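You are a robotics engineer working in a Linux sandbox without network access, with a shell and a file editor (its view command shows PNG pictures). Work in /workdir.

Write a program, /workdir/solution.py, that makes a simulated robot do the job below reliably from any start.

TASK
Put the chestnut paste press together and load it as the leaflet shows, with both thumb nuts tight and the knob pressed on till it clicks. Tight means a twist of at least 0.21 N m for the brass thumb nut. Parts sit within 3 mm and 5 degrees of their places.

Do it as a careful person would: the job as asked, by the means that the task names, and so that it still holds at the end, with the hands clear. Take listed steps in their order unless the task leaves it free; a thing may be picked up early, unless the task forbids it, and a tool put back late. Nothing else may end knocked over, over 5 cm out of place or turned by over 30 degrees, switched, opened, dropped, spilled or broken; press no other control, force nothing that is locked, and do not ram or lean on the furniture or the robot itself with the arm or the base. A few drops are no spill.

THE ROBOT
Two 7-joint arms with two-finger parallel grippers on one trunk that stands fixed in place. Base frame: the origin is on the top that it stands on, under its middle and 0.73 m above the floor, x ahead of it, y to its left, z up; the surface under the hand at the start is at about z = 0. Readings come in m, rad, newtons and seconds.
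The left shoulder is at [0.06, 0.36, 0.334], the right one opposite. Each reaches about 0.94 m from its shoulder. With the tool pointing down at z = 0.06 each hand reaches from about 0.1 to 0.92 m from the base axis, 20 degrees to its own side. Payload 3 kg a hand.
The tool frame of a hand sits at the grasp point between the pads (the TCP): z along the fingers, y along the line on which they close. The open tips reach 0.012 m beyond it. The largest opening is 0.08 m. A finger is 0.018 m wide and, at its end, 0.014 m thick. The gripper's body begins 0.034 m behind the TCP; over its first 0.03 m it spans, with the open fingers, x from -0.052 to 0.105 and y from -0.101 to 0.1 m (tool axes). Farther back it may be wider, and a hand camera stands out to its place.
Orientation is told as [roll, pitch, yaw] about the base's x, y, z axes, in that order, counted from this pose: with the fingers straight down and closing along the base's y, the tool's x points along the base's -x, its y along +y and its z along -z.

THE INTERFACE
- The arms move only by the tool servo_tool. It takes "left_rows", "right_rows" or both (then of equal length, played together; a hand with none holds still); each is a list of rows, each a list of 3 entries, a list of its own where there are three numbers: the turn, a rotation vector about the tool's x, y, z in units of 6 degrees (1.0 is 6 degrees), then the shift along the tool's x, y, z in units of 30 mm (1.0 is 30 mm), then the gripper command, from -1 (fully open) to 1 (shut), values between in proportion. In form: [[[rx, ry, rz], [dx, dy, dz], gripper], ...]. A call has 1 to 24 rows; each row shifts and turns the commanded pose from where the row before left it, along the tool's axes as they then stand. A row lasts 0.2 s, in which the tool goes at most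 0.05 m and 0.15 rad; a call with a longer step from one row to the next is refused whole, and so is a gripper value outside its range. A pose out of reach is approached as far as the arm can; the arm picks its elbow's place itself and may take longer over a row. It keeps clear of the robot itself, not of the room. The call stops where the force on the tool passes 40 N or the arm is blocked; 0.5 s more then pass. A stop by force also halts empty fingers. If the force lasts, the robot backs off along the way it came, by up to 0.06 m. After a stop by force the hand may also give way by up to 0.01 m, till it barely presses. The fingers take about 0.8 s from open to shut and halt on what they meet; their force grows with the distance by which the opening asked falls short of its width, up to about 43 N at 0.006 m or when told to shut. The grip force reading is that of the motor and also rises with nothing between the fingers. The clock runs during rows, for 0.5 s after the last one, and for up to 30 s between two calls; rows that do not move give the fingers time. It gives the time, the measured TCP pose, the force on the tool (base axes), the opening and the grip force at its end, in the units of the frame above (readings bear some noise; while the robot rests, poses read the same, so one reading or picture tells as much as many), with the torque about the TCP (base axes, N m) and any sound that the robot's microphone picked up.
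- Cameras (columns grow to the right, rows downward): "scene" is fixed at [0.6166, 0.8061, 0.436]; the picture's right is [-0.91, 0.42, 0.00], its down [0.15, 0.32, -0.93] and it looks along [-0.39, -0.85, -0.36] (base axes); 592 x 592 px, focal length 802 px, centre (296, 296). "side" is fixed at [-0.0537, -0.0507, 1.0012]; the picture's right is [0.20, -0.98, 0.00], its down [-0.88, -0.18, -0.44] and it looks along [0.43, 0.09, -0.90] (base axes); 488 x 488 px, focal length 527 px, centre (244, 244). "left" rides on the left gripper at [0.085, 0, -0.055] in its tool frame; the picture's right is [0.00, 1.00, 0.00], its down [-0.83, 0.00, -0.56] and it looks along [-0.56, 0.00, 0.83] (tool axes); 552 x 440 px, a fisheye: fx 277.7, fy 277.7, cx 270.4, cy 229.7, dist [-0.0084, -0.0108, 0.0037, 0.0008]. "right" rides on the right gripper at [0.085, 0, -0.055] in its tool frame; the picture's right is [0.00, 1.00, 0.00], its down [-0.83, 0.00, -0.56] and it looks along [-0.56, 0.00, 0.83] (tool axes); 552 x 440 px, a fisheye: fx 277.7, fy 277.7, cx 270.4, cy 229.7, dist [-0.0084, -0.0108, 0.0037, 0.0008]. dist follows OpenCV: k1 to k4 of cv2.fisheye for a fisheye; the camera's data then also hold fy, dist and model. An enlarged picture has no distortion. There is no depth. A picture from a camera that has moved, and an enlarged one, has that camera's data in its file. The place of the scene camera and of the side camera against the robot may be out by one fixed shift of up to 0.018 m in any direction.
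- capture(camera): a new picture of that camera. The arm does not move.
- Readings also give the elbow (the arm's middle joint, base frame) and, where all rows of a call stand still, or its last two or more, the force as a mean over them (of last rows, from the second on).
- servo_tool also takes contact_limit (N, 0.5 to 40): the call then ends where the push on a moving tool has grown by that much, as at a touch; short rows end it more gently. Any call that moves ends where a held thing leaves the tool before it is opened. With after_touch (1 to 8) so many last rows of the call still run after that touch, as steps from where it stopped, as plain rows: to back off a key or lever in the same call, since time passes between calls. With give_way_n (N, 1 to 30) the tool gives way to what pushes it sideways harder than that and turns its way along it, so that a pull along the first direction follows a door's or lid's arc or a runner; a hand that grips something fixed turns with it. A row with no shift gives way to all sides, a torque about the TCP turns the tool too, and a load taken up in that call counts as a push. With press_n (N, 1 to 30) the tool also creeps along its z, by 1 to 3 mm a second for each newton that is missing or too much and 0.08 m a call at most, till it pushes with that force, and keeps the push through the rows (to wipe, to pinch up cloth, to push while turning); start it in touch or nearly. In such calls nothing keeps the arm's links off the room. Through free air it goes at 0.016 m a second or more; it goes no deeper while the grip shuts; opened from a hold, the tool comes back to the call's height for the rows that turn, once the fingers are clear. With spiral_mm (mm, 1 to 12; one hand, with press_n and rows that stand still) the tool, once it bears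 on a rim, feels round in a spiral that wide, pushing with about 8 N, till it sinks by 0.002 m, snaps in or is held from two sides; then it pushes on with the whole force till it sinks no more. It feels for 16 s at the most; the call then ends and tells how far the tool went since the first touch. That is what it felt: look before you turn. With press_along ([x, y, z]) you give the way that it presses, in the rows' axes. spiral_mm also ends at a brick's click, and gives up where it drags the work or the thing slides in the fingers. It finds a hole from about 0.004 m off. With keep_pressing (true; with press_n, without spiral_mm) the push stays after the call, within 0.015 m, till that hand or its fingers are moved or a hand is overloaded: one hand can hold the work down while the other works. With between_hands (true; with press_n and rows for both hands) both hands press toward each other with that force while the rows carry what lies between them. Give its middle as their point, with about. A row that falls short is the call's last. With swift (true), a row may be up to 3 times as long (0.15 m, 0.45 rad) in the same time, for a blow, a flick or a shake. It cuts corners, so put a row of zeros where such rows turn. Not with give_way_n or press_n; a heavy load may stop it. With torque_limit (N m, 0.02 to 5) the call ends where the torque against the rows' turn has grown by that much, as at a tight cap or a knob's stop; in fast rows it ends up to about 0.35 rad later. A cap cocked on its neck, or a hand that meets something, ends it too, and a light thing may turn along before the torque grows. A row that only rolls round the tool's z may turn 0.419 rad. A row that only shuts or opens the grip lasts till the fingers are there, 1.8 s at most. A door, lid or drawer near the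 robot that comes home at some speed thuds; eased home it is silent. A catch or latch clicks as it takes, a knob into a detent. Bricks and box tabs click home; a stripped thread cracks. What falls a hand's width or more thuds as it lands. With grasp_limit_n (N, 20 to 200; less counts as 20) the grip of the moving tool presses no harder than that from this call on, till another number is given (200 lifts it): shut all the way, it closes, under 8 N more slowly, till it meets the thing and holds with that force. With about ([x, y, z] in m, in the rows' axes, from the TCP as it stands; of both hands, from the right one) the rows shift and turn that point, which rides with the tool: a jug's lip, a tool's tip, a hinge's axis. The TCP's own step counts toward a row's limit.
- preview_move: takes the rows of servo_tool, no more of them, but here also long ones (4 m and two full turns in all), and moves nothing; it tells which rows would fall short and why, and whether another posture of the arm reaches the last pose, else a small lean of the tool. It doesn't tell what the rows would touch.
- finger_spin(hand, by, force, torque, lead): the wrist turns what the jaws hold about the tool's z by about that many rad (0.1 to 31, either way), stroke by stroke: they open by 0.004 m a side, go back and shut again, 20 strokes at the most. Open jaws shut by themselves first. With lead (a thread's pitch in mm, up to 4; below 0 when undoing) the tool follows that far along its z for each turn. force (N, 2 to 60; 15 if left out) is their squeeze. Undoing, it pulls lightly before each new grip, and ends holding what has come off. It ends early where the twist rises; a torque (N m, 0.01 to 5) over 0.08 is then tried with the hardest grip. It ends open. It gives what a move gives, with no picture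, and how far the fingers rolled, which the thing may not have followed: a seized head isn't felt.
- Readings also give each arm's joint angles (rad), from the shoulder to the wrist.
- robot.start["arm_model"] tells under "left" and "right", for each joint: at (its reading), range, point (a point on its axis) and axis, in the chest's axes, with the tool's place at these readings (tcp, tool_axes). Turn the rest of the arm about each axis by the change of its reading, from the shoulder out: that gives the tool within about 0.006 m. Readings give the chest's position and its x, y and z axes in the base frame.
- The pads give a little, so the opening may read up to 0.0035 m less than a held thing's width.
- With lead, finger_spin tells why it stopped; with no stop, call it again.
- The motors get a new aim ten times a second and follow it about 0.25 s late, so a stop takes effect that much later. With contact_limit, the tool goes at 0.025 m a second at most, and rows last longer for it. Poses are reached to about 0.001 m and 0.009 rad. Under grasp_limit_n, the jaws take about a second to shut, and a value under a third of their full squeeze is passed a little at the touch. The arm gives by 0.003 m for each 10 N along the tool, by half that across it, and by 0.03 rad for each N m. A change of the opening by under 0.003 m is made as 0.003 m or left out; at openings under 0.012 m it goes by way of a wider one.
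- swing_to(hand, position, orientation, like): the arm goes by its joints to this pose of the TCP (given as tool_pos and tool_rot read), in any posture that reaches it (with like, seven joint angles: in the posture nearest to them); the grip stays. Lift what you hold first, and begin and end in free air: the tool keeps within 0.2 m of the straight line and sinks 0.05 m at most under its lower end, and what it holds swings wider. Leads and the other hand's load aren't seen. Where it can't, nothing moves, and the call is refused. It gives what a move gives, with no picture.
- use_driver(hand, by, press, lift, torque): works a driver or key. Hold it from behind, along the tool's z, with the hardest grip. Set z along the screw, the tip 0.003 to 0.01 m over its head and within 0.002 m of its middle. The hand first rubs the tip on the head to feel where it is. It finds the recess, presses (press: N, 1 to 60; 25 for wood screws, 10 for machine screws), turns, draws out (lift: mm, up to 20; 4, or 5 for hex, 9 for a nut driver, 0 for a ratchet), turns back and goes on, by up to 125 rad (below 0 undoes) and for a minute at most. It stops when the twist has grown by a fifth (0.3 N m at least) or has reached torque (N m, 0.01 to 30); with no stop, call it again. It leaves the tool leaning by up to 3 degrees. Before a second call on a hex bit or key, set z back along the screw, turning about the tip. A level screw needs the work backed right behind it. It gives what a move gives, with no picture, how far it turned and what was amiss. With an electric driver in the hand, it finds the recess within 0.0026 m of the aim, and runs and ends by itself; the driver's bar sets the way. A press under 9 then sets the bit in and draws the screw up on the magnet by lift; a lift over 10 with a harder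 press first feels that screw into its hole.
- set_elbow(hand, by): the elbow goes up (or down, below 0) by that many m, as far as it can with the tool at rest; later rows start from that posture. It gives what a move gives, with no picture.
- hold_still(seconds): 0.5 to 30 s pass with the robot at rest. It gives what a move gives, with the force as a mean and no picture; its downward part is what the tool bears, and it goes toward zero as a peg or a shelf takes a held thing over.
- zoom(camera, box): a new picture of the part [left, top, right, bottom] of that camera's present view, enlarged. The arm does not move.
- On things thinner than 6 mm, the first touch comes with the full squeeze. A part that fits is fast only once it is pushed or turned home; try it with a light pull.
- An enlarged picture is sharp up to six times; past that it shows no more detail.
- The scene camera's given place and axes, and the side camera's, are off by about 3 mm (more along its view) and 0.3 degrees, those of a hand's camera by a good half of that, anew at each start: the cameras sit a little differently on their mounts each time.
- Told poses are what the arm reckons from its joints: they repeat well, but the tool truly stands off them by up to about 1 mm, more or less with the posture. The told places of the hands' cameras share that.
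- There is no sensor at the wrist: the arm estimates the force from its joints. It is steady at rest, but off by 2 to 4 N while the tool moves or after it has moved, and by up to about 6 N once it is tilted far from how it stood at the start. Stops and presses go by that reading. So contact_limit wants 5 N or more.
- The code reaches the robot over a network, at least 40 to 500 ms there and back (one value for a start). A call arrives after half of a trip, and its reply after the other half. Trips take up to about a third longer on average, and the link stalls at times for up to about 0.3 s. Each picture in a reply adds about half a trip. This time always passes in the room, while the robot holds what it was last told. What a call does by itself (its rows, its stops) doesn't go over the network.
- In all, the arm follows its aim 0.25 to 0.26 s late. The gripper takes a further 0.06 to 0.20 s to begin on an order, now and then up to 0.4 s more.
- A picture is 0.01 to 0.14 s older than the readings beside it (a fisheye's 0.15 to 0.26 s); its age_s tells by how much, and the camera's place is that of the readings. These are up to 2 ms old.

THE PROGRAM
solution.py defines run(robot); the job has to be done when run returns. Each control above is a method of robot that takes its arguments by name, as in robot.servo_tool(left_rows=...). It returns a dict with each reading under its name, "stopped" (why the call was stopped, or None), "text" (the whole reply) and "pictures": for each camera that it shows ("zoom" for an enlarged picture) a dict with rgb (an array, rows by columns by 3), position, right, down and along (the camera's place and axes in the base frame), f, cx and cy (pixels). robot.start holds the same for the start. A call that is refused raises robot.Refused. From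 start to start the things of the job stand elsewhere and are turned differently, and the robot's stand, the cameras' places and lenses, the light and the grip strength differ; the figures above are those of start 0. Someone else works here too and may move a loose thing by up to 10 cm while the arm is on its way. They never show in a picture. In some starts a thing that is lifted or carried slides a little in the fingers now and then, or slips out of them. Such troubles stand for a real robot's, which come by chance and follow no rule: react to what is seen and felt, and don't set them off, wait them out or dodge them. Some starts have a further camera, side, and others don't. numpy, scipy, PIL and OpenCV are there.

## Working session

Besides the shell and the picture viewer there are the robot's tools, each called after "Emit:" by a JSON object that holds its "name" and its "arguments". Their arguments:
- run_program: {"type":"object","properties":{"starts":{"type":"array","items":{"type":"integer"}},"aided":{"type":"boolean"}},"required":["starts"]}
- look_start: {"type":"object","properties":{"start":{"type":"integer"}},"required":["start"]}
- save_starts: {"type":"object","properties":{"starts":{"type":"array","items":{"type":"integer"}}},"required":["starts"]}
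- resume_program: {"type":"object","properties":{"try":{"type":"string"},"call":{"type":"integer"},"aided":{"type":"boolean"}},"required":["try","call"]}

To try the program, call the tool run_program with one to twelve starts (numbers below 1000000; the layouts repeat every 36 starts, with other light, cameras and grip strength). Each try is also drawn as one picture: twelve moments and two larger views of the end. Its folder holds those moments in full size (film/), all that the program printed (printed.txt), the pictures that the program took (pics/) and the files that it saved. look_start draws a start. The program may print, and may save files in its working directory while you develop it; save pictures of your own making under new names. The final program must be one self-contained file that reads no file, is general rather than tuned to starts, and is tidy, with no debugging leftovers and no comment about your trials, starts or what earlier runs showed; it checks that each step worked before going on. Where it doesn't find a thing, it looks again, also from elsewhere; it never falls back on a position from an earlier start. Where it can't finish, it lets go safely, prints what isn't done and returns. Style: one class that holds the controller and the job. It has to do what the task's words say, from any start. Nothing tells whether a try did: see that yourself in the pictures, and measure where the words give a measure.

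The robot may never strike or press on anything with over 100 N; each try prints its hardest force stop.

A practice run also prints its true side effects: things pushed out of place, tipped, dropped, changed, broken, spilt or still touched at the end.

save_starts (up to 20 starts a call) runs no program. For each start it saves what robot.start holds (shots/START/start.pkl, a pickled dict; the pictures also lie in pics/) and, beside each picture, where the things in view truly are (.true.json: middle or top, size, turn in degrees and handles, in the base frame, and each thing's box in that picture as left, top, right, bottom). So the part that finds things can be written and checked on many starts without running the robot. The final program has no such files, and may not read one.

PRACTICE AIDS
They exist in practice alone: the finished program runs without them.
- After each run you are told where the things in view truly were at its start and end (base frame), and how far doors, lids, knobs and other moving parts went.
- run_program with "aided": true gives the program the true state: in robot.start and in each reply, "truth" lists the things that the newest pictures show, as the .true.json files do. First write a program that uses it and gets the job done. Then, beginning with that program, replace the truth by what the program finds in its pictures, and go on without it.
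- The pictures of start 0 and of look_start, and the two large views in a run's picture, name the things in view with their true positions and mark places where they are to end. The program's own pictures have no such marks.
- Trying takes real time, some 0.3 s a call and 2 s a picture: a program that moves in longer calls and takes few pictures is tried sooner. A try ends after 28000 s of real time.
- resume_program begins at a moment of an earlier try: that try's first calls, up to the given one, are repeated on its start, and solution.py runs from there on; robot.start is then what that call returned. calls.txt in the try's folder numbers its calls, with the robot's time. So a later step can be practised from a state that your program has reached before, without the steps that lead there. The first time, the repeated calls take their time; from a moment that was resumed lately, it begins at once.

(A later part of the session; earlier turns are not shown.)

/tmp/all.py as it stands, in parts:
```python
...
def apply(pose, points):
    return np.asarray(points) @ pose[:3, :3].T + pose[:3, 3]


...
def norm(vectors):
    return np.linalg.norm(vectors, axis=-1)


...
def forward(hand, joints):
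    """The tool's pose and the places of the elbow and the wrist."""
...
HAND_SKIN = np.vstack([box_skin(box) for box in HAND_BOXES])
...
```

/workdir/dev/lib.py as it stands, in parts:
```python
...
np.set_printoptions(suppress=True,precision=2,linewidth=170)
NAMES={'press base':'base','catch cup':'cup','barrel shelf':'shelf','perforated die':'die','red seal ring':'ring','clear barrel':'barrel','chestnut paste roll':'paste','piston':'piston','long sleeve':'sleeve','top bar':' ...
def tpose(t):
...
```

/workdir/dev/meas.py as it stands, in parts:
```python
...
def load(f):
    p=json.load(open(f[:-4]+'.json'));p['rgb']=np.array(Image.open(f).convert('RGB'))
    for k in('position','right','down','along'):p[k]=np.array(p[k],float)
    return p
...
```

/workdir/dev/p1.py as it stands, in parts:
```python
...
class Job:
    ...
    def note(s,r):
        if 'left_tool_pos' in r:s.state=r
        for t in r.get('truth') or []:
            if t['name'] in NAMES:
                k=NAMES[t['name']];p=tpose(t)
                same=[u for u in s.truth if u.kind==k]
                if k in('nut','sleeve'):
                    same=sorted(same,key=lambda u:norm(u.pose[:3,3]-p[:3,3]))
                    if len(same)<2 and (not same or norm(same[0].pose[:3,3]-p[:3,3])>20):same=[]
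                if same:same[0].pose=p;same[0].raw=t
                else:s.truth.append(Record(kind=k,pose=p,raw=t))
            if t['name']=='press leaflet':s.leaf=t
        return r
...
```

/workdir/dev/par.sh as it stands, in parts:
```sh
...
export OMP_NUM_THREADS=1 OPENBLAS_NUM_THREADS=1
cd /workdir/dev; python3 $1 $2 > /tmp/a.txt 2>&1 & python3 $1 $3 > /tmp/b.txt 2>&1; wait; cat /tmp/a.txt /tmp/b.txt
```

View /workdir/start0/pics/000_side.png

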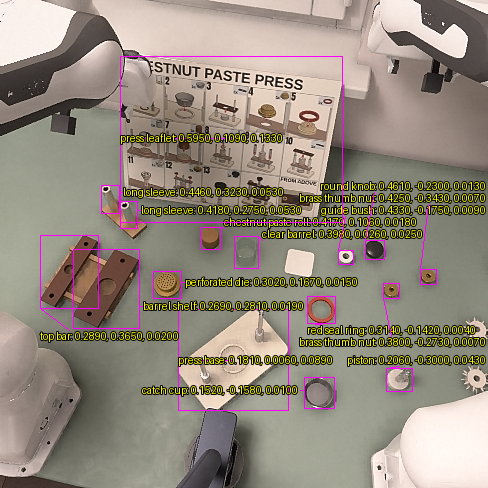

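View /workdir/start0/pics/000_scene.png

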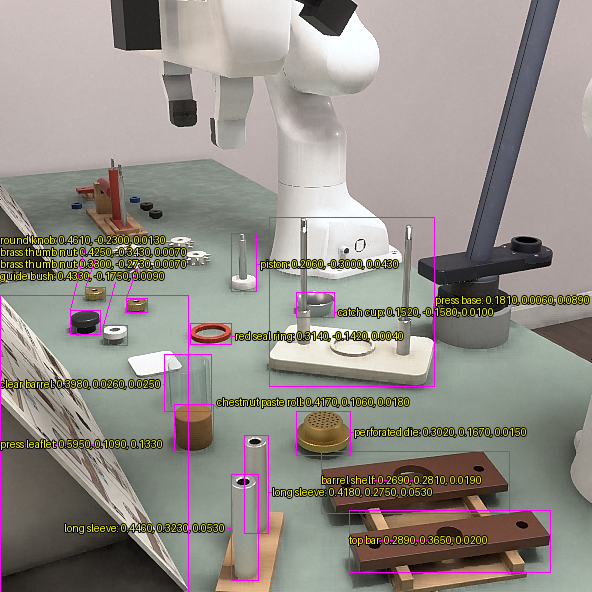

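```bash
cd /workdir && ls runs; ls runs/008_start0; cat runs/012_start0/printed.txt | head -120; python3 -c "
import pickle
s=pickle.load(open('shots/0/start.pkl','rb'));print({k:(v if k not in('pictures','arm_model','text') else '...') for k,v in s.items()}); print({k:{a:b for a,b in v.items() if a!='rgb'} for k,v in s['pictures'].items()})"
```

```text
002_start0
003_start0
004_start0
005_start0
006_start0
007_start0
008_start0
008_start1
008_start10
008_start11
008_start2
008_start3
008_start4
008_start5
008_start6
008_start7
008_start8
008_start9
009_start0
010_start0
011_start0
012_start0
013_start0
014_start0
015_start0
016_start0
017_start0
018_start0
019_start0
020_start0
021_start0
022_start0
calls.txt
film
film.png
pics
printed.txt
solution.py
views.pkl
   1.2 left glide z=400.3 err [0.1 0.  0.3] rot [0. 0. 0.] F[-2.8  0.1 -0.8] w=80.0 g=0.0  
   4.3 left swing dq 0.02 z=436.6 err [-0.4  0.1 -0.5] rot [-2.  2. -4.] F[-0.7 -0.3  0.3] w=80.0 g=0.1  
   6.0 right glide z=400.3 err [-0.4 -0.6  0.3] rot [ 0. -1.  0.] F[-1.3  1.1  1.5] w=80.0 g=0.1  
   9.2 right swing dq 0.02 z=437.3 err [-0.7 -0.3  0.2] rot [-5. -0. -0.] F[-2.5 -0.2 -1.2] w=80.0 g=0.0  
===== cup left tilt 0 clear 30 6 strain 0.0 0.7 yaw rel 30 plan s 0.9
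  13.8 right swing dq 0.01 z=351.0 err [-0.5  0.1  0.3] rot [-5. -1.  4.] F[-4.2 -0.9 -0.1] w=80.0 g=0.1  
  15.2 left grip 66 z=437.0 F[-0.9 -0.5  0. ] w=65.9 g=0.1  
  18.3 left swing dq 0.01 z=370.6 err [ 0.2 -0.3 -0.6] rot [-3.  6.  2.] F[-3.  -0.7  0.2] w=65.9 g=0.2  
  21.3 left swing dq 0.20 z=290.2 err [-0.5 -0.7  0.2] rot [ 4.  4. -0.] F[-1.2 -0.4 -0.4] w=65.9 g=0.1  
  23.4 left glide z=57.6 err [-0.3  0.1 -0.1] rot [-0. -3. -1.] F[-1.   0.6 -0.6] w=65.9 g=0.1  
  25.5 left glide z=28.3 err [ 0.2 -1.   0.5] rot [-2. -3. -1.] F[-2.  -1.   0.7] w=65.9 g=0.1  
  27.3 left glide z=21.7 err [ 0.2  0.2 -0.1] rot [-2. -3. -1.] F[-2.2  1.1  0.4] w=65.9 g=0.0  
  29.2 left grip 0 z=21.8 F[-2.4  0.8  0.2] w=52.5 g=21.2  
  31.0 left glide z=51.2 err [-0.2  0.8 -0.6] rot [0. 0. 0.] F[-2.7  0.5 -1.7] w=52.5 g=20.9  
   truth-held [-0.7 -0.2  0.6] 0
  33.8 left glide z=290.8 err [-0.1 -1.2  0.8] rot [ 1.  2. -3.] F[-2.7  0.  -1.6] w=52.5 g=20.7  
  35.7 left swing dq 0.01 z=290.4 err [0.  0.8 0.4] rot [-2.  0. -3.] F[-1.9 -0.2 -2.4] w=52.5 g=21.1  
  38.2 left glide z=65.8 err [ 0.1 -0.1 -0.3] rot [-2.  1. -1.] F[-2.3  0.2  0. ] w=52.5 g=20.8  
  39.8 left glide z=55.1 err [-0.2  0.1  0. ] rot [-1.  1. -1.] F[-1.1  0.2 -1.8] w=52.5 g=21.1  
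   truth-held [ 0.2 -0.1  0.2] 0
  42.0 left glide z=49.5 err [ 0.3 -0.3  0.4] rot [-1. -1. -1.] F[-1.4 -0.1 -1. ] w=52.5 g=20.8  
  43.4 left glide z=45.2 err [-0.2  0.   0.1] rot [5. 1. 4.] F[-1.4  0.3 -0.2] w=52.5 g=20.9  
  44.5 left glide z=42.4 err [-0.4  0.  -0.2] rot [5. 1. 4.] F[-1.6 -0.4  0. ] w=52.5 g=21.0  
  46.3 left glide z=40.1 err [ 1.  -0.4  2. ] rot [0. 0. 0.] F[-1.2  1.6 -0.2] w=52.5 g=20.7 stopped in row 3 (left hand): the force on the tool changed by as much as was asked; the commanded pose now lies on the row's line, as far along as the tool got 
  46.3 left seat z=40.1 err [ 0.6 -0.4  3. ] rot [5. 1. 4.] F[-1.2  1.6 -0.2] w=52.5 g=20.7 stopped in row 3 (left hand): the force on the tool changed by as much as was asked; the commanded pose now lies on the row's line, as far along as the tool got 
  47.6 left grip 62 z=40.0 F[-1.5  1.7 -0.6] w=62.6 g=0.0  
  49.6 left glide z=62.5 err [-0.8  0.3 -0.5] rot [0. 0. 0.] F[-1.6  0.3  0.2] w=62.6 g=0.0  
   final [ 0.   0.  17.8] {'name': 'catch cup', 'centre': [0.181, 0.006, 0.028], 'size': [0.054, 0.053, 0.021], 'yaw': -81.0, 'tilt': 0, 'foot_top_z': [0.018, 0.039]}
  52.3 left glide z=290.0 err [ 0.9  0.6 -0. ] rot [-1. -2. -7.] F[-3.9 -0.7 -1.2] w=62.6 g=0.0  
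===== shelf right tilt 0 clear 30 4 strain 0.0 0.8 yaw rel 0 plan s 0.4
  57.2 left swing dq 0.01 z=317.9 err [-0.3  0.1  0.3] rot [ 1. -6.  1.] F[-1.  -0.1 -0.6] w=62.6 g=0.0  
  61.0 left swing dq 0.01 z=350.8 err [-0.8 -0.6  0.1] rot [ 0.  1. -1.] F[-1.9  0.5  0.5] w=62.6 g=0.2  
  62.6 right grip 23.7 z=351.0 F[-4.  -0.9 -0.3] w=24.0 g=0.1  
  65.8 right swing dq 0.03 z=338.1 err [-1.3 -0.2 -0. ] rot [-1. -0.  0.] F[-2.6 -2.2 -1.1] w=24.0 g=0.1  
  69.2 right swing dq 0.02 z=322.4 err [-0.1 -0.6  0.2] rot [3. 0. 0.] F[-1.4 -1.8  0. ] w=24.0 g=0.0  
  71.1 right swing dq 0.45 z=314.0 err [  11.3 -265.    10.7] rot [-88. -39. 687.] F[-26.7  -4.3   8. ] w=24.0 g=0.0 stopped (right hand): the force on the tool passed its limit at 167 N (the readings are from after the stop); the commanded pose is now the measured one 
  72.5 right swing dq 1.28 z=312.6 err [ 350.3 -630.9   31.1] rot [-150.  -89. 1915.] F[-1.6 -3.4 -1.4] w=24.0 g=0.0 stopped (right hand): the force on the tool passed its limit at 62 N (the readings are from after the stop); the commanded pose is now the measured one 
  77.5 right glide z=62.9 err [-4.4 -1.   2.9] rot [-11. -12.  -5.] F[-2.   0.9 -0.1] w=24.0 g=0.0  
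  79.6 right glide z=34.5 err [ 0.3 -0.   0. ] rot [ 5. -2. -2.] F[-2.4  1.6 -1.1] w=24.0 g=0.0  
  81.3 right glide z=28.0 err [-0.1  0.1 -0.5] rot [ 2.  7. -1.] F[-2.1  0.8 -0.8] w=24.0 g=0.1  
  82.9 right grip 0 z=28.0 F[-2.  1. -1.] w=8.8 g=42.9  
  84.7 right glide z=58.1 err [ 0.  -0.4  0.1] rot [-0.  0.  2.] F[-2.5  0.5 -1.2] w=8.8 g=43.0  
   truth-held [-0.1  1.4 -0.1] 0
  87.6 right glide z=281.9 err [0.8 0.1 0.4] rot [-3. -2. -1.] F[-2.7  0.3 -1.8] w=8.8 g=43.3  
  90.3 right swing dq 0.02 z=281.5 err [-0.4 -0.   0. ] rot [-0.  2.  1.] F[-2.8 -0.3 -1. ] w=8.8 g=43.1  
  91.9 right glide z=216.7 err [ 0.  -0.3  0.7] rot [-2. -4. -6.] F[-0.8  0.1 -0.8] w=8.8 g=43.2  
  93.5 right glide z=204.4 err [ 0.6  0.9 -0.6] rot [-0.  5.  4.] F[-1.7  0.4 -1.8] w=8.8 g=43.3  
   truth-held [ 0.2  0.2 -0.4] 0
  95.6 right glide z=198.9 err [-0.2 -0.5 -0.1] rot [ 3. -5.  2.] F[-1.1  0.  -1.7] w=8.8 g=43.0  
  96.9 right glide z=194.5 err [ 0.  -0.2 -0.5] rot [-4.  5.  4.] F[-0.8  0.1 -1.5] w=8.8 g=42.8  
  98.0 right glide z=192.8 err [-0.5  0.8  0.3] rot [ 5.  4. -5.] F[-1.9  0.6 -1. ] w=8.8 g=43.2  
  99.8 right glide z=186.9 err [ 0.  -0.4  0.1] rot [-5. -9. -2.] F[-2.5 -0.1 -1.3] w=8.8 g=42.3  
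 101.7 right glide z=174.2 err [ 0.  -0.2 97.2] rot [-0.  0.  2.] F[-2.3 -1.1 -1.4] w=8.8 g=42.6 stopped in row 4 (right hand): the force on the tool changed by as much as was asked; the commanded pose now lies on the row's line, as far along as the tool got 
 101.7 right seat z=174.2 err [ -0.5   0.2 101.2] rot [ 0. -5. -5.] F[-2.3 -1.1 -1.4] w=8.8 g=42.6 stopped in row 4 (right hand): the force on the tool changed by as much as was asked; the commanded pose now lies on the row's line, as far along as the tool got 
 103.2 right grip 19.7 z=174.4 F[-2.2 -0.7 -0.5] w=19.8 g=0.1  
 104.9 right glide z=193.1 err [-0.1 -0.4  0.2] rot [0. 0. 0.] F[-2.9 -0.6 -1.9] w=19.8 g=0.0  
   final [-0.8 -0.6 62. ] {'name': 'barrel shelf', 'centre': [0.182, 0.006, 0.066], 'size': [0.156, 0.056, 0.008], 'yaw': -40.0, 'tilt': 0, 'foot_top_z': [0.062, 0.07]}
 107.2 right glide z=281.2 err [-0.4  0.5 -0.3] rot [3. 2. 1.] F[-1.9  0.1 -0.4] w=19.8 g=0.1  
===== die right tilt 0 clear 30 10 strain 0.0 0.5 yaw rel -40 plan s 0.6
 110.0 right grip 51 z=281.1 F[-1.8  0.3 -0.2] w=50.9 g=0.0  
 112.3 right swing dq 0.03 z=299.3 err [ 0.2 -0.1  0.3] rot [-2.  2.  0.] F[-2.6 -1.   0.1] w=50.9 g=0.0  
 114.5 right glide z=67.2 err [0.1 0.7 0.2] rot [-2.  0. -2.] F[-1.4  0.   1.1] w=50.9 g=0.1  
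 117.0 right glide z=36.1 err [ 0.3 -0.1 -0.9] rot [-2.  0. -4.] F[-1.4 -1.1  1.1] w=50.9 g=0.0  
 118.5 right glide z=31.2 err [ 0.3 -0.4  0.2] rot [ 5. -2.  3.] F[-0.6 -0.5  2.1] w=50.9 g=0.1  
 119.9 right grip 0 z=31.3 F[-0.7 -0.5  2.4] w=38.1 g=42.8  
 121.6 right glide z=61.0 err [-0.7 -0.1 -0.3] rot [0. 0. 0.] F[-0.5 -0.3  0.1] w=38.1 g=42.9  
   truth-held [-0.6  1.1 -0.2] 0
 124.6 right glide z=299.6 err [-0.4  0.1  0.6] rot [ 5. -2.  3.] F[-4.3  0.5 -2.6] w=38.1 g=43.0  
 127.0 right swing dq 0.03 z=299.1 err [-0.1 -0.8  0.1] rot [ 3. -0. -2.] F[-2.8  0.7 -2. ] w=38.1 g=43.3  
 129.2 right glide z=124.5 err [-1.2  1.   0.2] rot [ 2. -1.  2.] F[-1.4  0.2 -1. ] w=38.1 g=43.4  
 130.8 right glide z=112.9 err [ 0.6 -1.5 -0.4] rot [2. 0. 3.] F[-2.7 -0.1 -0.5] w=38.1 g=43.0  
   truth-held [-0.7  0.5 -0.6] 0
 132.8 right glide z=108.1 err [-0.7  1.4  0.8] rot [-5. -0. -7.] F[-1.5 -1.1 -0.1] w=38.1 g=42.8  
 134.1 right glide z=102.5 err [-0.1 -0.7 -0.8] rot [-5.  0.  2.] F[-2.3 -0.6 -0.6] w=38.1 g=43.1  
 135.2 right glide z=101.3 err [0.2 0.6 0.5] rot [2. 5. 2.] F[-2.5 -0.4 -1.3] w=38.1 g=42.7  
 136.9 right glide z=95.1 err [ 0.1  0.1 -0.2] rot [0. 0. 0.] F[-1.7 -0.5 -1.7] w=38.1 g=43.3  
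 138.7 right glide z=93.6 err [0.  0.  4.8] rot [ 0. -1.  0.] F[-2.1 -0.7 -0.2] w=38.1 g=42.6 stopped in row 4 (right hand): the force on the tool changed by as much as was asked; the commanded pose now lies on the row's line, as far along as the tool got 
 138.7 right seat z=93.6 err [0.3 0.7 2.8] rot [2. 4. 2.] F[-2.1 -0.7 -0.2] w=38.1 g=42.6 stopped in row 4 (right hand): the force on the tool changed by as much as was asked; the commanded pose now lies on the row's line, as far along as the tool got 
 140.0 right grip 47 z=93.5 F[-1.8 -0.7 -0.3] w=47.0 g=0.1  
 142.0 right glide z=117.1 err [ 0.2 -0.2  0.6] rot [0. 0. 0.] F[-2.4 -0.3 -1.3] w=47.0 g=0.1  
   final [ 0.6 -0.8 62. ] {'name': 'perforated die', 'centre': [0.181, 0.007, 0.077], 'size': [0.054, 0.054, 0.03], 'yaw': -170.0, 'tilt': 0, 'foot_top_z': [0.062, 0.092]}
 144.7 right glide z=298.4 err [-0.5 -1.  -0.6] rot [-2. -2.  5.] F[-2.  -0.6 -1. ] w=47.0 g=0.1  
===== ring left tilt 0 clear 30 2 strain 1.1 0.6 yaw rel -200 plan s 1.5
 150.7 right swing dq 0.02 z=321.0 err [-0.2 -0.   0.1] rot [-0.  2. -2.] F[-1.  -0.7 -1.2] w=47.0 g=0.1  
 154.8 right swing dq 0.01 z=350.6 err [-1.1 -0.  -0.1] rot [-4.  1. -4.] F[-0.6 -1.1  0.2] w=47.0 g=0.0  
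 155.9 left grip 66 z=350.6 F[-1.6  2.5  0.2] w=66.6 g=0.0  
 159.7 left swing dq 0.20 z=312.7 err [-0.1  0.1  0. ] rot [-0. -1.  3.] F[-1.6  0.2 -0.1] w=66.6 g=0.1  
 162.4 left swing dq 0.06 z=296.0 err [ 0.3  0.1 -0. ] rot [-1.  1. -1.] F[-1.9 -0.2  0.7] w=66.6 g=0.1  
 164.9 left swing dq 0.16 z=281.3 err [-0.4 -0.3 -0.2] rot [4. 2. 4.] F[-1.7  0.  -0.5] w=66.6 g=0.0  
 167.0 left glide z=45.1 err [-0.3  0.4  0.9] rot [ 0. -4.  1.] F[-0.8  1.9 -0.5] w=66.6 g=0.0  
 169.4 left glide z=19.3 err [-0.5 -0.4 -0.4] rot [-5.  2. -0.] F[-2.3  0.5  0.5] w=66.6 g=0.1  
 171.0 left glide z=13.5 err [ 0.   1.  -0.2] rot [-5.  2. -0.] F[-1.5 -1.   0. ] w=66.6 g=0.0  
 172.7 left grip 51 z=13.9 F[-1.5  0.4  0.8] w=50.6 g=0.4  
 174.5 left glide z=43.7 err [-0.6  0.6 -0.2] rot [0. 0. 0.] F[-2.4 -1.4 -0.6] w=50.6 g=0.1  
   truth-held [  0.3  -0.6 -29.8] 0
 177.3 left glide z=281.8 err [-0.8  1.5  0.3] rot [ 2.  5. -0.] F[-1.7 -0.9 -0.9] w=50.6 g=0.1  
 183.3 left swing dq 0.04 z=281.5 err [-0.2 -0.  -0. ] rot [-2. -0.  2.] F[-1.6 -0.1  0.3] w=50.6 g=0.0  
 185.6 left glide z=128.3 err [ 0.2 -0.3 -0.3] rot [ 0. -2.  1.] F[-2.2  0.3  1.6] w=50.6 g=0.1  
 187.1 left glide z=118.1 err [-0.8  0.3  0.4] rot [ 0. -2.  1.] F[-1.4 -0.2  0. ] w=50.6 g=0.0  
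   truth-held [ 133.8 -148.2 -104.2] 0
 189.3 left glide z=111.1 err [ 0.6  0.5 -0.5] rot [5. 3. 1.] F[-2.3  0.7 -0.1] w=50.6 g=0.1  
 190.6 left glide z=107.5 err [ 0.  -0.1 -0.2] rot [-0. -2. -7.] F[-1.8 -0.9  0.6] w=50.6 g=0.0  
 191.8 left glide z=105.6 err [ 0.2 -0.4  0.4] rot [-8.  1.  1.] F[-1.  -0.5  1. ] w=50.6 g=0.1  
 193.6 left glide z=99.8 err [-0.1 -0.2  0.2] rot [1. 0. 0.] F[-1.8 -0.6  1.1] w=50.6 g=0.2  
 195.0 left glide z=93.4 err [-0.1  0.2 -0.3] rot [0. 0. 0.] F[-0.9 -0.4  1. ] w=50.6 g=0.1  
 196.8 left glide z=90.5 err [-0.1  0.   0.8] rot [0. 0. 0.] F[-1.4  0.7  0.5] w=50.6 g=0.0  
 196.8 left seat z=90.5 err [-0.1 -0.4  0.8] rot [-7.  1.  1.] F[-1.4  0.7  0.5] w=50.6 g=0.0  
 198.3 left grip 62 z=89.5 F[-1.1 -0.9 -0.6] w=62.6 g=0.0  
 200.1 left glide z=106.9 err [-0.3 -0.1 -0.1] rot [0. 0. 0.] F[-1.3  0.3 -0.1] w=62.6 g=0.0  
   final [-197.    27.9    0.2] {'name': 'red seal ring', 'centre': [0.314, -0.142, 0.004], 'size': [0.054, 0.054, 0.007], 'yaw': -96.0, 'tilt': 0, 'foot_top_z': [0.0, 0.007]}
 202.6 left glide z=282.4 err [0.6 0.4 0.9] rot [ 5.  2. -0.] F[-1.5  0.4 -0.5] w=62.6 g=0.0  
===== barrel right tilt 0 clear 30 10 strain 0.0 0.5 yaw rel -40 plan s 0.7
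 206.8 left swing dq 0.00 z=358.1 err [0.  0.  0.1] rot [ 2. -2. -1.] F[-2.5  0.3 -0.2] w=62.6 g=0.1  
 209.8 left swing dq 0.02 z=437.5 err [-0.1 -0.1  0.4] rot [ 2.  2. -0.] F[-1.6 -0.8  0.7] w=62.6 g=0.0  
 211.2 right grip 61.2 z=350.6 F[-0.3 -1.3  0.4] w=61.1 g=0.0  
 214.7 right swing dq 0.02 z=326.2 err [ 0.6 -0.1 -0.2] rot [-1.  0. -2.] F[-2.1 -2.3 -0.6] w=61.1 g=0.0  
 218.2 right swing dq 0.08 z=312.9 err [-0.1  0.4 -0.1] rot [ 0. -0. -2.] F[-0.9 -0.5 -0.6] w=61.1 g=0.0  
 220.4 right glide z=87.4 err [ 0.1 -0.8  0.4] rot [-2.  0. -2.] F[-0.7 -0.3  0.7] w=61.1 g=0.0  
 223.0 right glide z=50.8 err [ 0.4  0.1 -0.2] rot [0. 0. 7.] F[-2.1 -0.3 -1.5] w=61.1 g=0.1  
 224.6 right glide z=45.8 err [-0.1  0.1  0.8] rot [ 0.  0. -2.] F[-1.7  0.6 -0.6] w=61.1 g=0.2  
{'stopped': None, 'text': '...', 't': 0.0, 'left_tool_pos': [0.4487, 0.2751, 0.3499], 'left_tool_rot': [0.0, 0.0, 0.0], 'left_contact_force': [0.0, 0.0, 0.0], 'left_wrist_torque': [0.0, 0.0, 0.0], 'left_opening': 0.08, 'left_gripper_force': 0.0, 'left_joint angles': [0.134, -0.476, 0.073, 2.503, 0.037, 1.114, 0.183], 'left_elbow': [-0.0118, 0.3641, 0.6529], 'right_tool_pos': [0.6483, -0.2237, 0.3284], 'right_tool_rot': [-0.002, -0.002, -0.002], 'right_contact_force': [0.0, 0.0, 0.0], 'right_wrist_torque': [0.0, 0.0, 0.0], 'right_opening': 0.08, 'right_gripper_force': 0.1, 'right_joint angles': [0.131, 0.171, 0.103, 1.861, -0.021, 1.11, 0.244], 'right_elbow': [0.1919, -0.3339, 0.6309], 'chest position': [-0.0001, -0.0001, 0.334], 'chest axes': [[1.0, 0.0, 0.0], [0.0, 1.0, 0.0], [0.0, 0.0, 1.0]], 'pictures': '...', 'arm_model': '...'}
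{'scene': {'position': array([0.6166, 0.8061, 0.436 ]), 'right': array([-0.9065,  0.4222,  0.    ]), 'down': array([ 0.1505,  0.3231, -0.9343]), 'along': array([-0.3945, -0.847 , -0.3564]), 'f': 801.9, 'cx': 296.0, 'cy': 296.0, 'age_s': 0.106}, 'right': {'position': array([ 0.5636, -0.2245,  0.3834]), 'right': array([ 0.0023,  1.    , -0.001 ]), 'down': array([ 0.8262, -0.0012,  0.5635]), 'along': array([ 0.5635, -0.0021, -0.8262]), 'f': 277.7, 'cx': 270.4, 'cy': 229.7, 'fy': 277.7, 'dist': array([-0.0084, -0.0108,  0.0037,  0.0008]), 'model': 'fisheye', 'age_s': 0.222}, 'left': {'position': array([0.3631, 0.2745, 0.4054]), 'right': array([8.e-04, 1.e+00, 1.e-04]), 'down': array([ 8.274e-01, -7.000e-04,  5.616e-01]), 'along': array([ 5.616e-01, -4.000e-04, -8.274e-01]), 'f': 277.7, 'cx': 270.4, 'cy': 229.7, 'fy': 277.7, 'dist': array([-0.0084, -0.0108,  0.0037,  0.0008]), 'model': 'fisheye', 'age_s': 0.189}, 'side': {'position': array([-0.0537, -0.0507,  1.0012]), 'right': array([ 0.2015, -0.9795,  0.    ]), 'down': array([-0.8805, -0.1811, -0.4382]), 'along': array([ 0.4292,  0.0883, -0.8989]), 'f': 527.1, 'cx': 244.0, 'cy': 244.0, 'age_s': 0.099}}
```

```bash
cd /workdir && grep -v "^ *[0-9.]* left \(glide\|swing\|grip\)" runs/016_start0/printed.txt | cut -c1-230 | head -50; echo; sed -n '/^def run/,$p' runs/015_start0/solution.py | tail -n +4 | head -30; cut -c1-200 runs/015_start0/printed.txt | tail -40; cat runs/018_start0/printed.txt | cut -c1-250
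```

```text
===== nut right tilt 0 clear 30 10 strain 0.8 0.3 yaw rel -80 plan s 0.7
 783.2 right grip 40 z=350.9 F[-1.4  0.2 -1. ] w=39.2 g=0.0  
 786.2 right swing dq 0.01 z=344.1 err [0.4 0.3 0.1] rot [-1.  2.  1.] F[-2.  -0.6 -1.6] w=39.2 g=0.0  
 789.1 right swing dq 0.00 z=288.3 err [0.3 0.2 0.3] rot [0. 0. 0.] F[-1.9  0.2 -1.4] w=39.2 g=0.1  
 791.3 right glide z=50.7 err [-0.7 -0.2 -0.3] rot [-4.  2.  0.] F[-2.6 -1.3 -0.3] w=39.2 g=0.1  
 793.6 right glide z=26.2 err [-0.4 -0.2  0.2] rot [ 4. -2. -2.] F[-3.  -1.  -0.5] w=39.2 g=0.0  
 795.3 right glide z=19.6 err [ 0.2  0.4 -0.4] rot [ 4. -2.  0.] F[-2.7 -0.3  0.4] w=39.2 g=0.0  
 796.7 right grip 0 z=20.0 F[-2.8 -0.6  1. ] w=26.2 g=42.7  
 798.5 right glide z=49.6 err [-0.2 -0.3 -0.4] rot [-0.  2. -0.] F[-1.9 -0.5 -0.4] w=26.2 g=42.8  
   truth-held [ 0.2 -0.1 -0.1] 0
 801.3 right glide z=287.3 err [-0.4 -0.4 -0.7] rot [-2.  4.  2.] F[-1.   0.4 -2.2] w=26.2 g=43.0  
 804.8 right swing dq 0.04 z=288.0 err [-0.6 -0.4  0. ] rot [-0. -0.  2.] F[-1.9 -0.4 -1. ] w=26.2 g=43.3  
 806.3 right glide z=222.6 err [ 0.5  0.7 -0.4] rot [-4.  2.  3.] F[-4.3 -0.1 -1.4] w=26.2 g=43.6  
 807.8 right glide z=212.6 err [-0.   0.1  0.6] rot [ 5.  2. -5.] F[-3.9  0.1 -1.6] w=26.2 g=43.4  
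   truth-held [ 290.4 -388.8   74.4] 0
 810.0 right glide z=206.3 err [0.1 0.1 0.3] rot [-2. -5.  0.] F[-2.8 -1.8 -1.1] w=26.2 g=43.0  
 811.4 right glide z=201.8 err [-0.  -0.6 -0.2] rot [-2. -5.  0.] F[-3.  -1.2 -0.4] w=26.2 g=43.1  
 812.5 right glide z=199.5 err [ 0.4 -0.2 -0. ] rot [-0.  5.  0.] F[-2.8 -1.3 -0.7] w=26.2 g=43.3  
 815.7 right glide z=189.3 err [-0.2  0.1  1.8] rot [0. 0. 0.] F[-2.7 -1.6 -0.6] w=26.2 g=43.0 stopped in row 11 (right hand): the force on the tool changed by as mu 
{'name': 'brass thumb nut', 'centre': [0.424, -0.343, 0.274], 'size': [0.028, 0.028, 0.014], 'yaw': -161.0, 'tilt': 0, 'foot_top_z': [0.267, 0.282]}
0.333 -3.648 2.077
 818.3 right roll 1.24 q7 1.55 xy [0.1 0.1] lean [-0.009 -0.004] tq [-0.07, -0.07, 0.03] z=189.1 F[-1.2 -0.6  0.8] w=26.2 g=42.8  
 819.6 right grip 38 z=189.0 F[-1.3 -1.   0. ] w=38.2 g=0.1  
  total 1.2 [0.267, 0.282] -161.0
 823.6 right roll -4.18 q7 -2.56 xy [ 0.4 -0.1] lean [0.002 0.011] tq [-0.25, -0.08, 0.09] z=188.9 F[-1.8  0.8 -1.4] w=38.2 g=0.0  
 824.8 right glide z=189.0 err [-0.3  0.3 -0. ] rot [ 3. -4.  6.] F[-1.9  1.9 -1. ] w=38.2 g=0.0  
 826.1 right grip 0 z=188.9 F[-0.4 -0.1 -0.2] w=26.2 g=43.1  
 829.4 right roll 4.15 q7 1.53 xy [ 0.5 -0.3] lean [0.001 0.   ] tq [0.12, -0.33, 0.0] z=188.4 F[ 0.7 -3.7  1. ] w=26.2 g=43.1  
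 831.2 right grip 38 z=188.3 F[-2.1 -0.7 -0.1] w=38.2 g=0.1  
  total 5.3 [0.267, 0.282] -161.0
 835.3 right roll -4.15 q7 -2.58 xy [-0.2  0.2] lean [-0.002 -0.003] tq [-0.17, -0.12, 0.01] z=187.8 F[-1.1 -0.4 -0.2] w=38.2 g=0.0  
 836.5 right glide z=187.8 err [-0.3  0.2 -0.2] rot [ 3. -2.  8.] F[-1.1 -0.6 -0.5] w=38.2 g=0.0  
 838.0 right grip 0 z=188.7 F[ 1.6 -2.3  1.5] w=26.2 g=42.6  
 841.5 right roll 4.15 q7 1.51 xy [ 0.3 -0.1] lean [0. 0.] tq [-0.13, -0.12, -0.04] z=187.8 F[-1.4 -2.2  4.4] w=26.2 g=43.4  
 842.8 right grip 38 z=186.7 F[-1.2 -0.6  0.4] w=38.2 g=0.0  
  total 9.4 [0.267, 0.282] -161.0
 846.7 right roll -4.13 q7 -2.55 xy [-0.2 -0.3] lean [-0.    -0.002] tq [-0.06, -0.16, -0.11] z=187.1 F[-2.4 -1.3  0.2] w=38.2 g=0.1  
 847.8 right glide z=187.0 err [-0.1 -0.3 -0.1] rot [2. 0. 9.] F[-2.8 -1.2  0.2] w=38.2 g=0.0  
 849.4 right grip 0 z=187.4 F[-2.8 -1.   1. ] w=26.6 g=43.3  
 852.8 right roll 4.12 q7 1.50 xy [ 0.2 -0.3] lean [0.002 0.002] tq [-0.11, -0.07, 0.04] z=186.5 F[-2.9 -1.6  3. ] w=26.6 g=43.1  
 854.1 right grip 38 z=185.1 F[-3.1 -0.7 -0.4] w=37.4 g=0.1  
  total 13.4 [0.267, 0.282] -161.0
 858.1 right roll -4.12 q7 -2.56 xy [ 0.1 -0. ] lean [-0.003  0.002] tq [-0.24, -0.19, -0.03] z=185.5 F[-3.2  0.8  1.4] w=37.4 g=0.1  
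 859.2 right glide z=186.5 err [ 0.3 -0.3  0.4] rot [-2. -4.  7.] F[-3.1  0.8  1.2] w=37.4 g=0.0  
 860.8 right grip 0 z=186.5 F[-4.   1.2  1.2] w=26.7 g=43.0  
 864.5 right roll 4.13 q7 1.52 xy [-0.2 -0. ] lean [-0.002  0.002] tq [-0.05, -0.26, 0.06] z=185.7 F[-2.3 -1.1  1.7] w=26.7 g=43.0  
 865.8 right grip 38 z=185.0 F[-2.1 -0.5 -1.5] w=37.8 g=0.1  
  total 17.5 [0.267, 0.282] -161.0
 869.8 right roll -4.14 q7 -2.57 xy [0.2 0.1] lean [0. 0.] tq [-0.19, -0.28, 0.1] z=184.8 F[-3.8  0.   0.1] w=37.8 g=0.2  
 870.9 right glide z=186.0 err [0.3 0.2 0.9] rot [0. 0. 6.] F[-4.  -0.3  0.1] w=37.8 g=0.0  

def run(robot):
    s=Job(robot);h='left';s.call('capture',camera='scene')
    B=s.base().pose;B[2,3]=0;goal=B@frame((-POST,0,162));s.aim[h]=0
    pts=apply(goal,np.vstack([circle(18,0),circle(18,14)]))
    nut=min((t for t in s.truth if t.kind=='nut'),key=lambda t:norm(t.pose[:3,3]-goal[:3,3]))
    def tq():
        t0=s.state[h+'_wrist_torque'][2]
        r=s.call('hold_still',seconds=1);s.zoom(h,pts,'tq')
        print('   yaw tool %.1f nut %s torque %s %s'%(yaw_of(s.pose(h)@frame(rotation=FINGERS_DOWN))/DEG,nut.raw['yaw'],t0,r[h+'_wrist_torque'][2]),r[h+'_opening'],[k for k in r if 'sound' in k or 'heard' in k])
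    tq()
    for d in[4]*12+[20]*3+[-2]*22:
        s.call('servo_tool',left_rows=[[[0,0,d/6/4],[0,0,0],1]]*4);tq()
   yaw tool -134.9 nut -76.0 torque 0.2 0.12 0.0269 []
   yaw tool -138.5 nut -76.0 torque 0.23 0.21 0.0269 []
   yaw tool -142.8 nut -77.0 torque 0.07 0.01 0.0266 []
   yaw tool -147.3 nut -77.0 torque -0.06 -0.2 0.0262 []
   yaw tool -150.8 nut -77.0 torque 0.09 -0.04 0.0261 []
   yaw tool -154.7 nut -77.0 torque 0.22 0.06 0.0262 []
   yaw tool -158.6 nut -78.0 torque 0.27 0.01 0.0262 []
   yaw tool -162.6 nut -79.0 torque 0.21 -0.02 0.0266 []
   yaw tool -166.8 nut -79.0 torque 0.18 -0.12 0.0269 []
   yaw tool -170.8 nut -80.0 torque 0.07 -0.07 0.0269 []
   yaw tool -175.1 nut -80.0 torque 0.07 -0.17 0.0267 []
   yaw tool -179.2 nut -80.0 torque -0.03 -0.19 0.0264 []
   yaw tool 176.9 nut -80.0 torque 0.0 -0.27 0.0262 []
   yaw tool 156.9 nut -80.0 torque 0.18 -0.03 0.0267 []
   yaw tool 137.2 nut -81.0 torque 0.4 0.07 0.0266 []
   yaw tool 116.9 nut -81.0 torque 0.09 -0.07 0.0262 []
   yaw tool 118.5 nut -80.0 torque -0.51 -0.3 0.0262 []
   yaw tool 120.5 nut -78.0 torque -0.64 -0.14 0.0262 []
   yaw tool 122.5 nut -77.0 torque -0.64 -0.37 0.0262 []
   yaw tool 124.4 nut -75.0 torque -0.58 -0.28 0.0262 []
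   yaw tool 126.4 nut -73.0 torque -0.53 -0.29 0.0262 []
   yaw tool 128.5 nut -71.0 torque -0.46 -0.33 0.0262 []
   yaw tool 130.5 nut -69.0 torque -0.53 -0.14 0.0262 []
   yaw tool 132.4 nut -67.0 torque -0.43 -0.31 0.0262 []
   yaw tool 134.6 nut -65.0 torque -0.24 -0.07 0.0262 []
   yaw tool 136.5 nut -63.0 torque -0.14 -0.17 0.0262 []
   yaw tool 138.6 nut -61.0 torque -0.25 -0.12 0.0262 []
   yaw tool 140.6 nut -59.0 torque -0.19 -0.06 0.0262 []
   yaw tool 142.5 nut -57.0 torque -0.26 -0.13 0.0262 []
   yaw tool 144.5 nut -55.0 torque -0.21 -0.06 0.0262 []
   yaw tool 146.7 nut -52.0 torque -0.14 -0.06 0.0262 []
   yaw tool 148.5 nut -50.0 torque -0.11 -0.08 0.0262 []
   yaw tool 150.5 nut -48.0 torque -0.14 -0.07 0.0262 []
   yaw tool 152.6 nut -46.0 torque -0.21 -0.15 0.0262 []
   yaw tool 154.8 nut -44.0 torque -0.21 -0.2 0.0262 []
   yaw tool 156.8 nut -42.0 torque -0.21 -0.18 0.0262 []
   yaw tool 158.5 nut -40.0 torque -0.15 -0.15 0.0262 []
   yaw tool 160.7 nut -38.0 torque -0.16 -0.15 0.0262 []
start [('paste', np.float64(90.2)), ('piston', np.float64(124.2)), ('knob', np.float64(201.2))]
 977.7 left glide z=225.4 err [-0.2  0.4 -1. ] rot [0. 0. 0.] F[-1.8 -2.3  0.2] w=36.0 g=42.7  
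free [('paste', np.float64(91.2)), ('piston', np.float64(126.2)), ('knob', np.float64(203.8))]
 980.4 left press 5 z=238.2 F[-1.4 -1.8  0.5] w=36.0 g=43.4  
None None
after [('paste', np.float64(91.2)), ('piston', np.float64(126.2)), ('knob', np.float64(216.8))]
 983.6 left glide z=226.2 err [ 0.2 -0.1 -0.3] rot [0. 0. 0.] F[-1.6 -1.   0.8] w=36.0 g=42.8  
 985.9 left press 8 z=237.2 F[-1.6 -1.8 -0.1] w=36.0 g=42.9  
None None
after [('paste', np.float64(91.2)), ('piston', np.float64(126.2)), ('knob', np.float64(215.2))]
 989.0 left glide z=227.2 err [ 0.  -0.1  0.7] rot [0. 0. 0.] F[-2.8 -1.  -0.2] w=36.0 g=42.7  
 991.5 left press 10 z=236.3 F[-2.4 -0.4 -1.1] w=36.0 g=43.1  
None None
after [('paste', np.float64(91.2)), ('piston', np.float64(126.2)), ('knob', np.float64(214.2))]
 994.6 left glide z=226.2 err [ 0.  -0.3 -0.3] rot [0. 0. 0.] F[-1.7 -1.5  0. ] w=36.0 g=43.1  
 996.9 left press 12 z=235.7 F[-2.6 -1.4 -0.9] w=36.0 g=43.1  
None None
after [('paste', np.float64(91.2)), ('piston', np.float64(126.2)), ('knob', np.float64(213.8))]
 999.9 left glide z=227.0 err [-0.2 -0.1  0.5] rot [0. 0. 0.] F[-1.8 -0.7 -0.2] w=36.0 g=43.6  
1002.5 left press 14 z=232.3 F[-2.  -1.3 -2.3] w=36.0 g=43.2  
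snap None
after [('paste', np.float64(91.2)), ('piston', np.float64(135.2)), ('knob', np.float64(211.2))]
1004.9 left glide z=227.4 err [ 0.2 -0.2  0.9] rot [0. 0. 0.] F[-0.6 -0.8 -1.2] w=36.0 g=43.5  
1006.2 left grip 50 z=227.4 F[-0.6 -0.7 -0.5] w=49.9 g=0.0  
1007.5 left glide z=257.9 err [0.1 0.5 0.5] rot [0. 0. 0.] F[-2.1 -2.  -0.3] w=49.9 g=0.1  
end [('paste', np.float64(91.2)), ('piston', np.float64(126.2)), ('knob', np.float64(202.8))]
```

```bash
cd /workdir && grep -n "def tool" -A3 dev/kin.py dev/base.py; cat > /tmp/t.py <<'E'
import sys;sys.path.insert(0,'/workdir/dev')
from lib import *
for q in ([-2.1,-.2,0,2.2,0,1.6,0],[-2.1,-.5,0,2.3,0,1.34,0],[-2.1,-.45,0,2.45,0,1.14,0],[-2.1,-.3,0,2.45,0,1.14,0]):
    ys=[];
    for q1 in np.linspace(-2.1,0,22):
        P,e,w=forward('right',[q1,*q[1:]]);ys.append(apply(P,HAND_SKIN)[:,1].min())
    P,e,w=forward('right',q);print(q,P[:3,3],P[:3,2],'elbow',e,'min y',min(ys))
for st in range(20):
    s=pickle.load(open(f'/workdir/shots/{st}/start.pkl','rb'))
    T=[]
    for f in glob.glob(f'/workdir/shots/{st}/pics/*.true.json'):
        d=json.load(open(f));d=d if isinstance(d,list) else d.get('things',d)
        for t in d:
            if not any(u['name']==t['name'] and norm(np.subtract(u['centre'],t['centre']))<.01 for u in T):T.append(t)
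    print(st,s['left_tool_pos'],s['right_tool_pos'],s['left_tool_rot'],len([t for t in T if t['name'] in NAMES]),[(np.round(t['centre'][:2],2).tolist(),t['yaw']) for t in T if t['name'] in('press base','press leaflet')])
print(sorted({t['name'] for t in T}))
E
python3 /tmp/t.py
```

```text
dev/base.py:10:def tool(yaw,tilt=0,roll=0): return Rz(yaw*D)@Ry(tilt*D)@Rx(roll*D)@R0
dev/base.py-11-CAMP=np.array([0.085,0,-0.055])
dev/base.py-12-def project(pic,P):
dev/base.py-13-    P=np.atleast_2d(P)-np.array(pic['position'])
[-2.1, -0.2, 0, 2.2, 0, 1.6, 0] [-136.33 -695.69  350.74] [ 0.22  0.38 -0.9 ] elbow [  50.87 -375.6   660.09] min y -872.8514654088079
[-2.1, -0.5, 0, 2.3, 0, 1.34, 0] [-142.91 -706.95  437.11] [-0. -0. -1.] elbow [  99.93 -291.72  650.87] min y -814.1368455713595
[-2.1, -0.45, 0, 2.45, 0, 1.14, 0] [-146.32 -712.77  362.78] [-0. -0. -1.] elbow [  91.89 -305.48  654.43] min y -820.8703220674104
[-2.1, -0.3, 0, 2.45, 0, 1.14, 0] [-146.17 -712.52  301.39] [ 0.07  0.13 -0.99] elbow [  67.36 -347.42  660.27] min y -840.4300995244691
0 [0.4487, 0.2751, 0.3499] [0.6483, -0.2237, 0.3284] [0.0, 0.0, 0.0] 15 [([0.18, 0.01], 140.0), ([0.6, 0.11], -88.0)]
1 [0.5448, 0.1292, 0.2467] [0.5393, -0.3124, 0.3107] [0.0, 0.0, 0.0] 15 [([0.16, 0.04], 1.0), ([0.58, 0.14], -90.0)]
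2 [0.6413, 0.2443, 0.2819] [0.5044, -0.1701, 0.3065] [0.0, 0.0, 0.0] 15 [([0.33, 0.1], 24.0), ([0.6, 0.13], -89.0)]
3 [0.384, 0.5513, 0.3071] [0.4783, 0.0809, 0.2641] [0.0, 0.0, 0.0] 15 [([0.31, 0.29], -90.0)]
4 [0.5401, 0.0462, 0.3324] [0.4906, -0.4577, 0.3309] [0.0, 0.0, 0.0] 15 [([0.35, -0.0], 124.0), ([0.59, 0.01], -88.0)]
5 [0.5799, 0.0327, 0.2648] [0.5496, -0.3762, 0.3057] [0.0, 0.0, -0.002] 15 [([0.31, -0.11], -88.0), ([0.58, -0.08], -87.0)]
6 [0.4487, 0.4899, 0.3265] [0.558, 0.0437, 0.3401] [0.0, 0.0, 0.0] 15 [([0.28, 0.32], 3.0), ([0.57, 0.37], -90.0)]
7 [0.5403, 0.2947, 0.2994] [0.5738, -0.2219, 0.2735] [0.0, 0.0, 0.0] 15 [([0.29, 0.07], 107.0), ([0.58, 0.1], -92.0)]
8 [0.5521, 0.3938, 0.3155] [0.5069, -0.145, 0.3396] [0.0, 0.0, 0.0] 15 [([0.28, 0.18], 15.0), ([0.58, 0.2], -90.0)]
9 [0.4441, 0.2897, 0.3494] [0.5813, -0.0524, 0.3159] [0.0, -0.007, -0.002] 15 [([0.31, 0.19], 51.0), ([0.6, 0.22], -90.0)]
10 [0.4525, 0.3297, 0.3041] [0.62, -0.1114, 0.3368] [0.0, 0.002, 0.0] 15 [([0.3, 0.2], -81.0), ([0.58, 0.22], -87.0)]
11 [0.4112, 0.5306, 0.2841] [0.573, 0.1144, 0.3232] [0.0, 0.002, 0.0] 15 [([0.27, 0.41], 168.0)]
12 [0.4595, 0.49, 0.3224] [0.5902, 0.0642, 0.3336] [0.0, 0.0, 0.0] 15 [([0.32, 0.14], 4.0), ([0.58, 0.15], -90.0)]
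13 [0.4368, 0.5099, 0.3254] [0.5572, 0.0534, 0.3007] [0.0, 0.0, -0.002] 15 [([0.31, 0.28], -90.0), ([0.59, 0.3], -88.0)]
14 [0.6699, 0.0505, 0.2678] [0.3679, -0.3642, 0.3101] [0.0, 0.0, 0.0] 15 [([0.24, -0.09], -87.0), ([0.53, 0.1], -93.0)]
15 [0.4842, 0.0282, 0.2613] [0.4538, -0.371, 0.3138] [0.0, 0.0, 0.0] 15 [([0.4, -0.05], -92.0), ([0.57, -0.07], -90.0)]
16 [0.5356, 0.4058, 0.2722] [0.5537, -0.0842, 0.3029] [0.0, -0.002, -0.002] 15 [([0.29, 0.15], -92.0)]
17 [0.6956, 0.0512, 0.2911] [0.4927, -0.3573, 0.2586] [0.0, 0.0, 0.0] 15 [([0.31, -0.02], -90.0), ([0.6, -0.1], -90.0)]
18 [0.4108, 0.4428, 0.3562] [0.6155, 0.0349, 0.2496] [0.0, 0.0, 0.0] 15 [([0.34, 0.32], 1.0)]
19 [0.5357, 0.0237, 0.2935] [0.4445, -0.4393, 0.2495] [0.0, 0.0, 0.0] 15 [([0.28, 0.01], -91.0), ([0.59, 0.07], -88.0)]
['barrel shelf', 'brass thumb nut', 'catch cup', 'chestnut paste roll', 'clear barrel', 'guide bush', 'long sleeve', 'perforated die', 'piston', 'press base', 'press leaflet', 'red seal ring', 'round knob', 'top bar']
```

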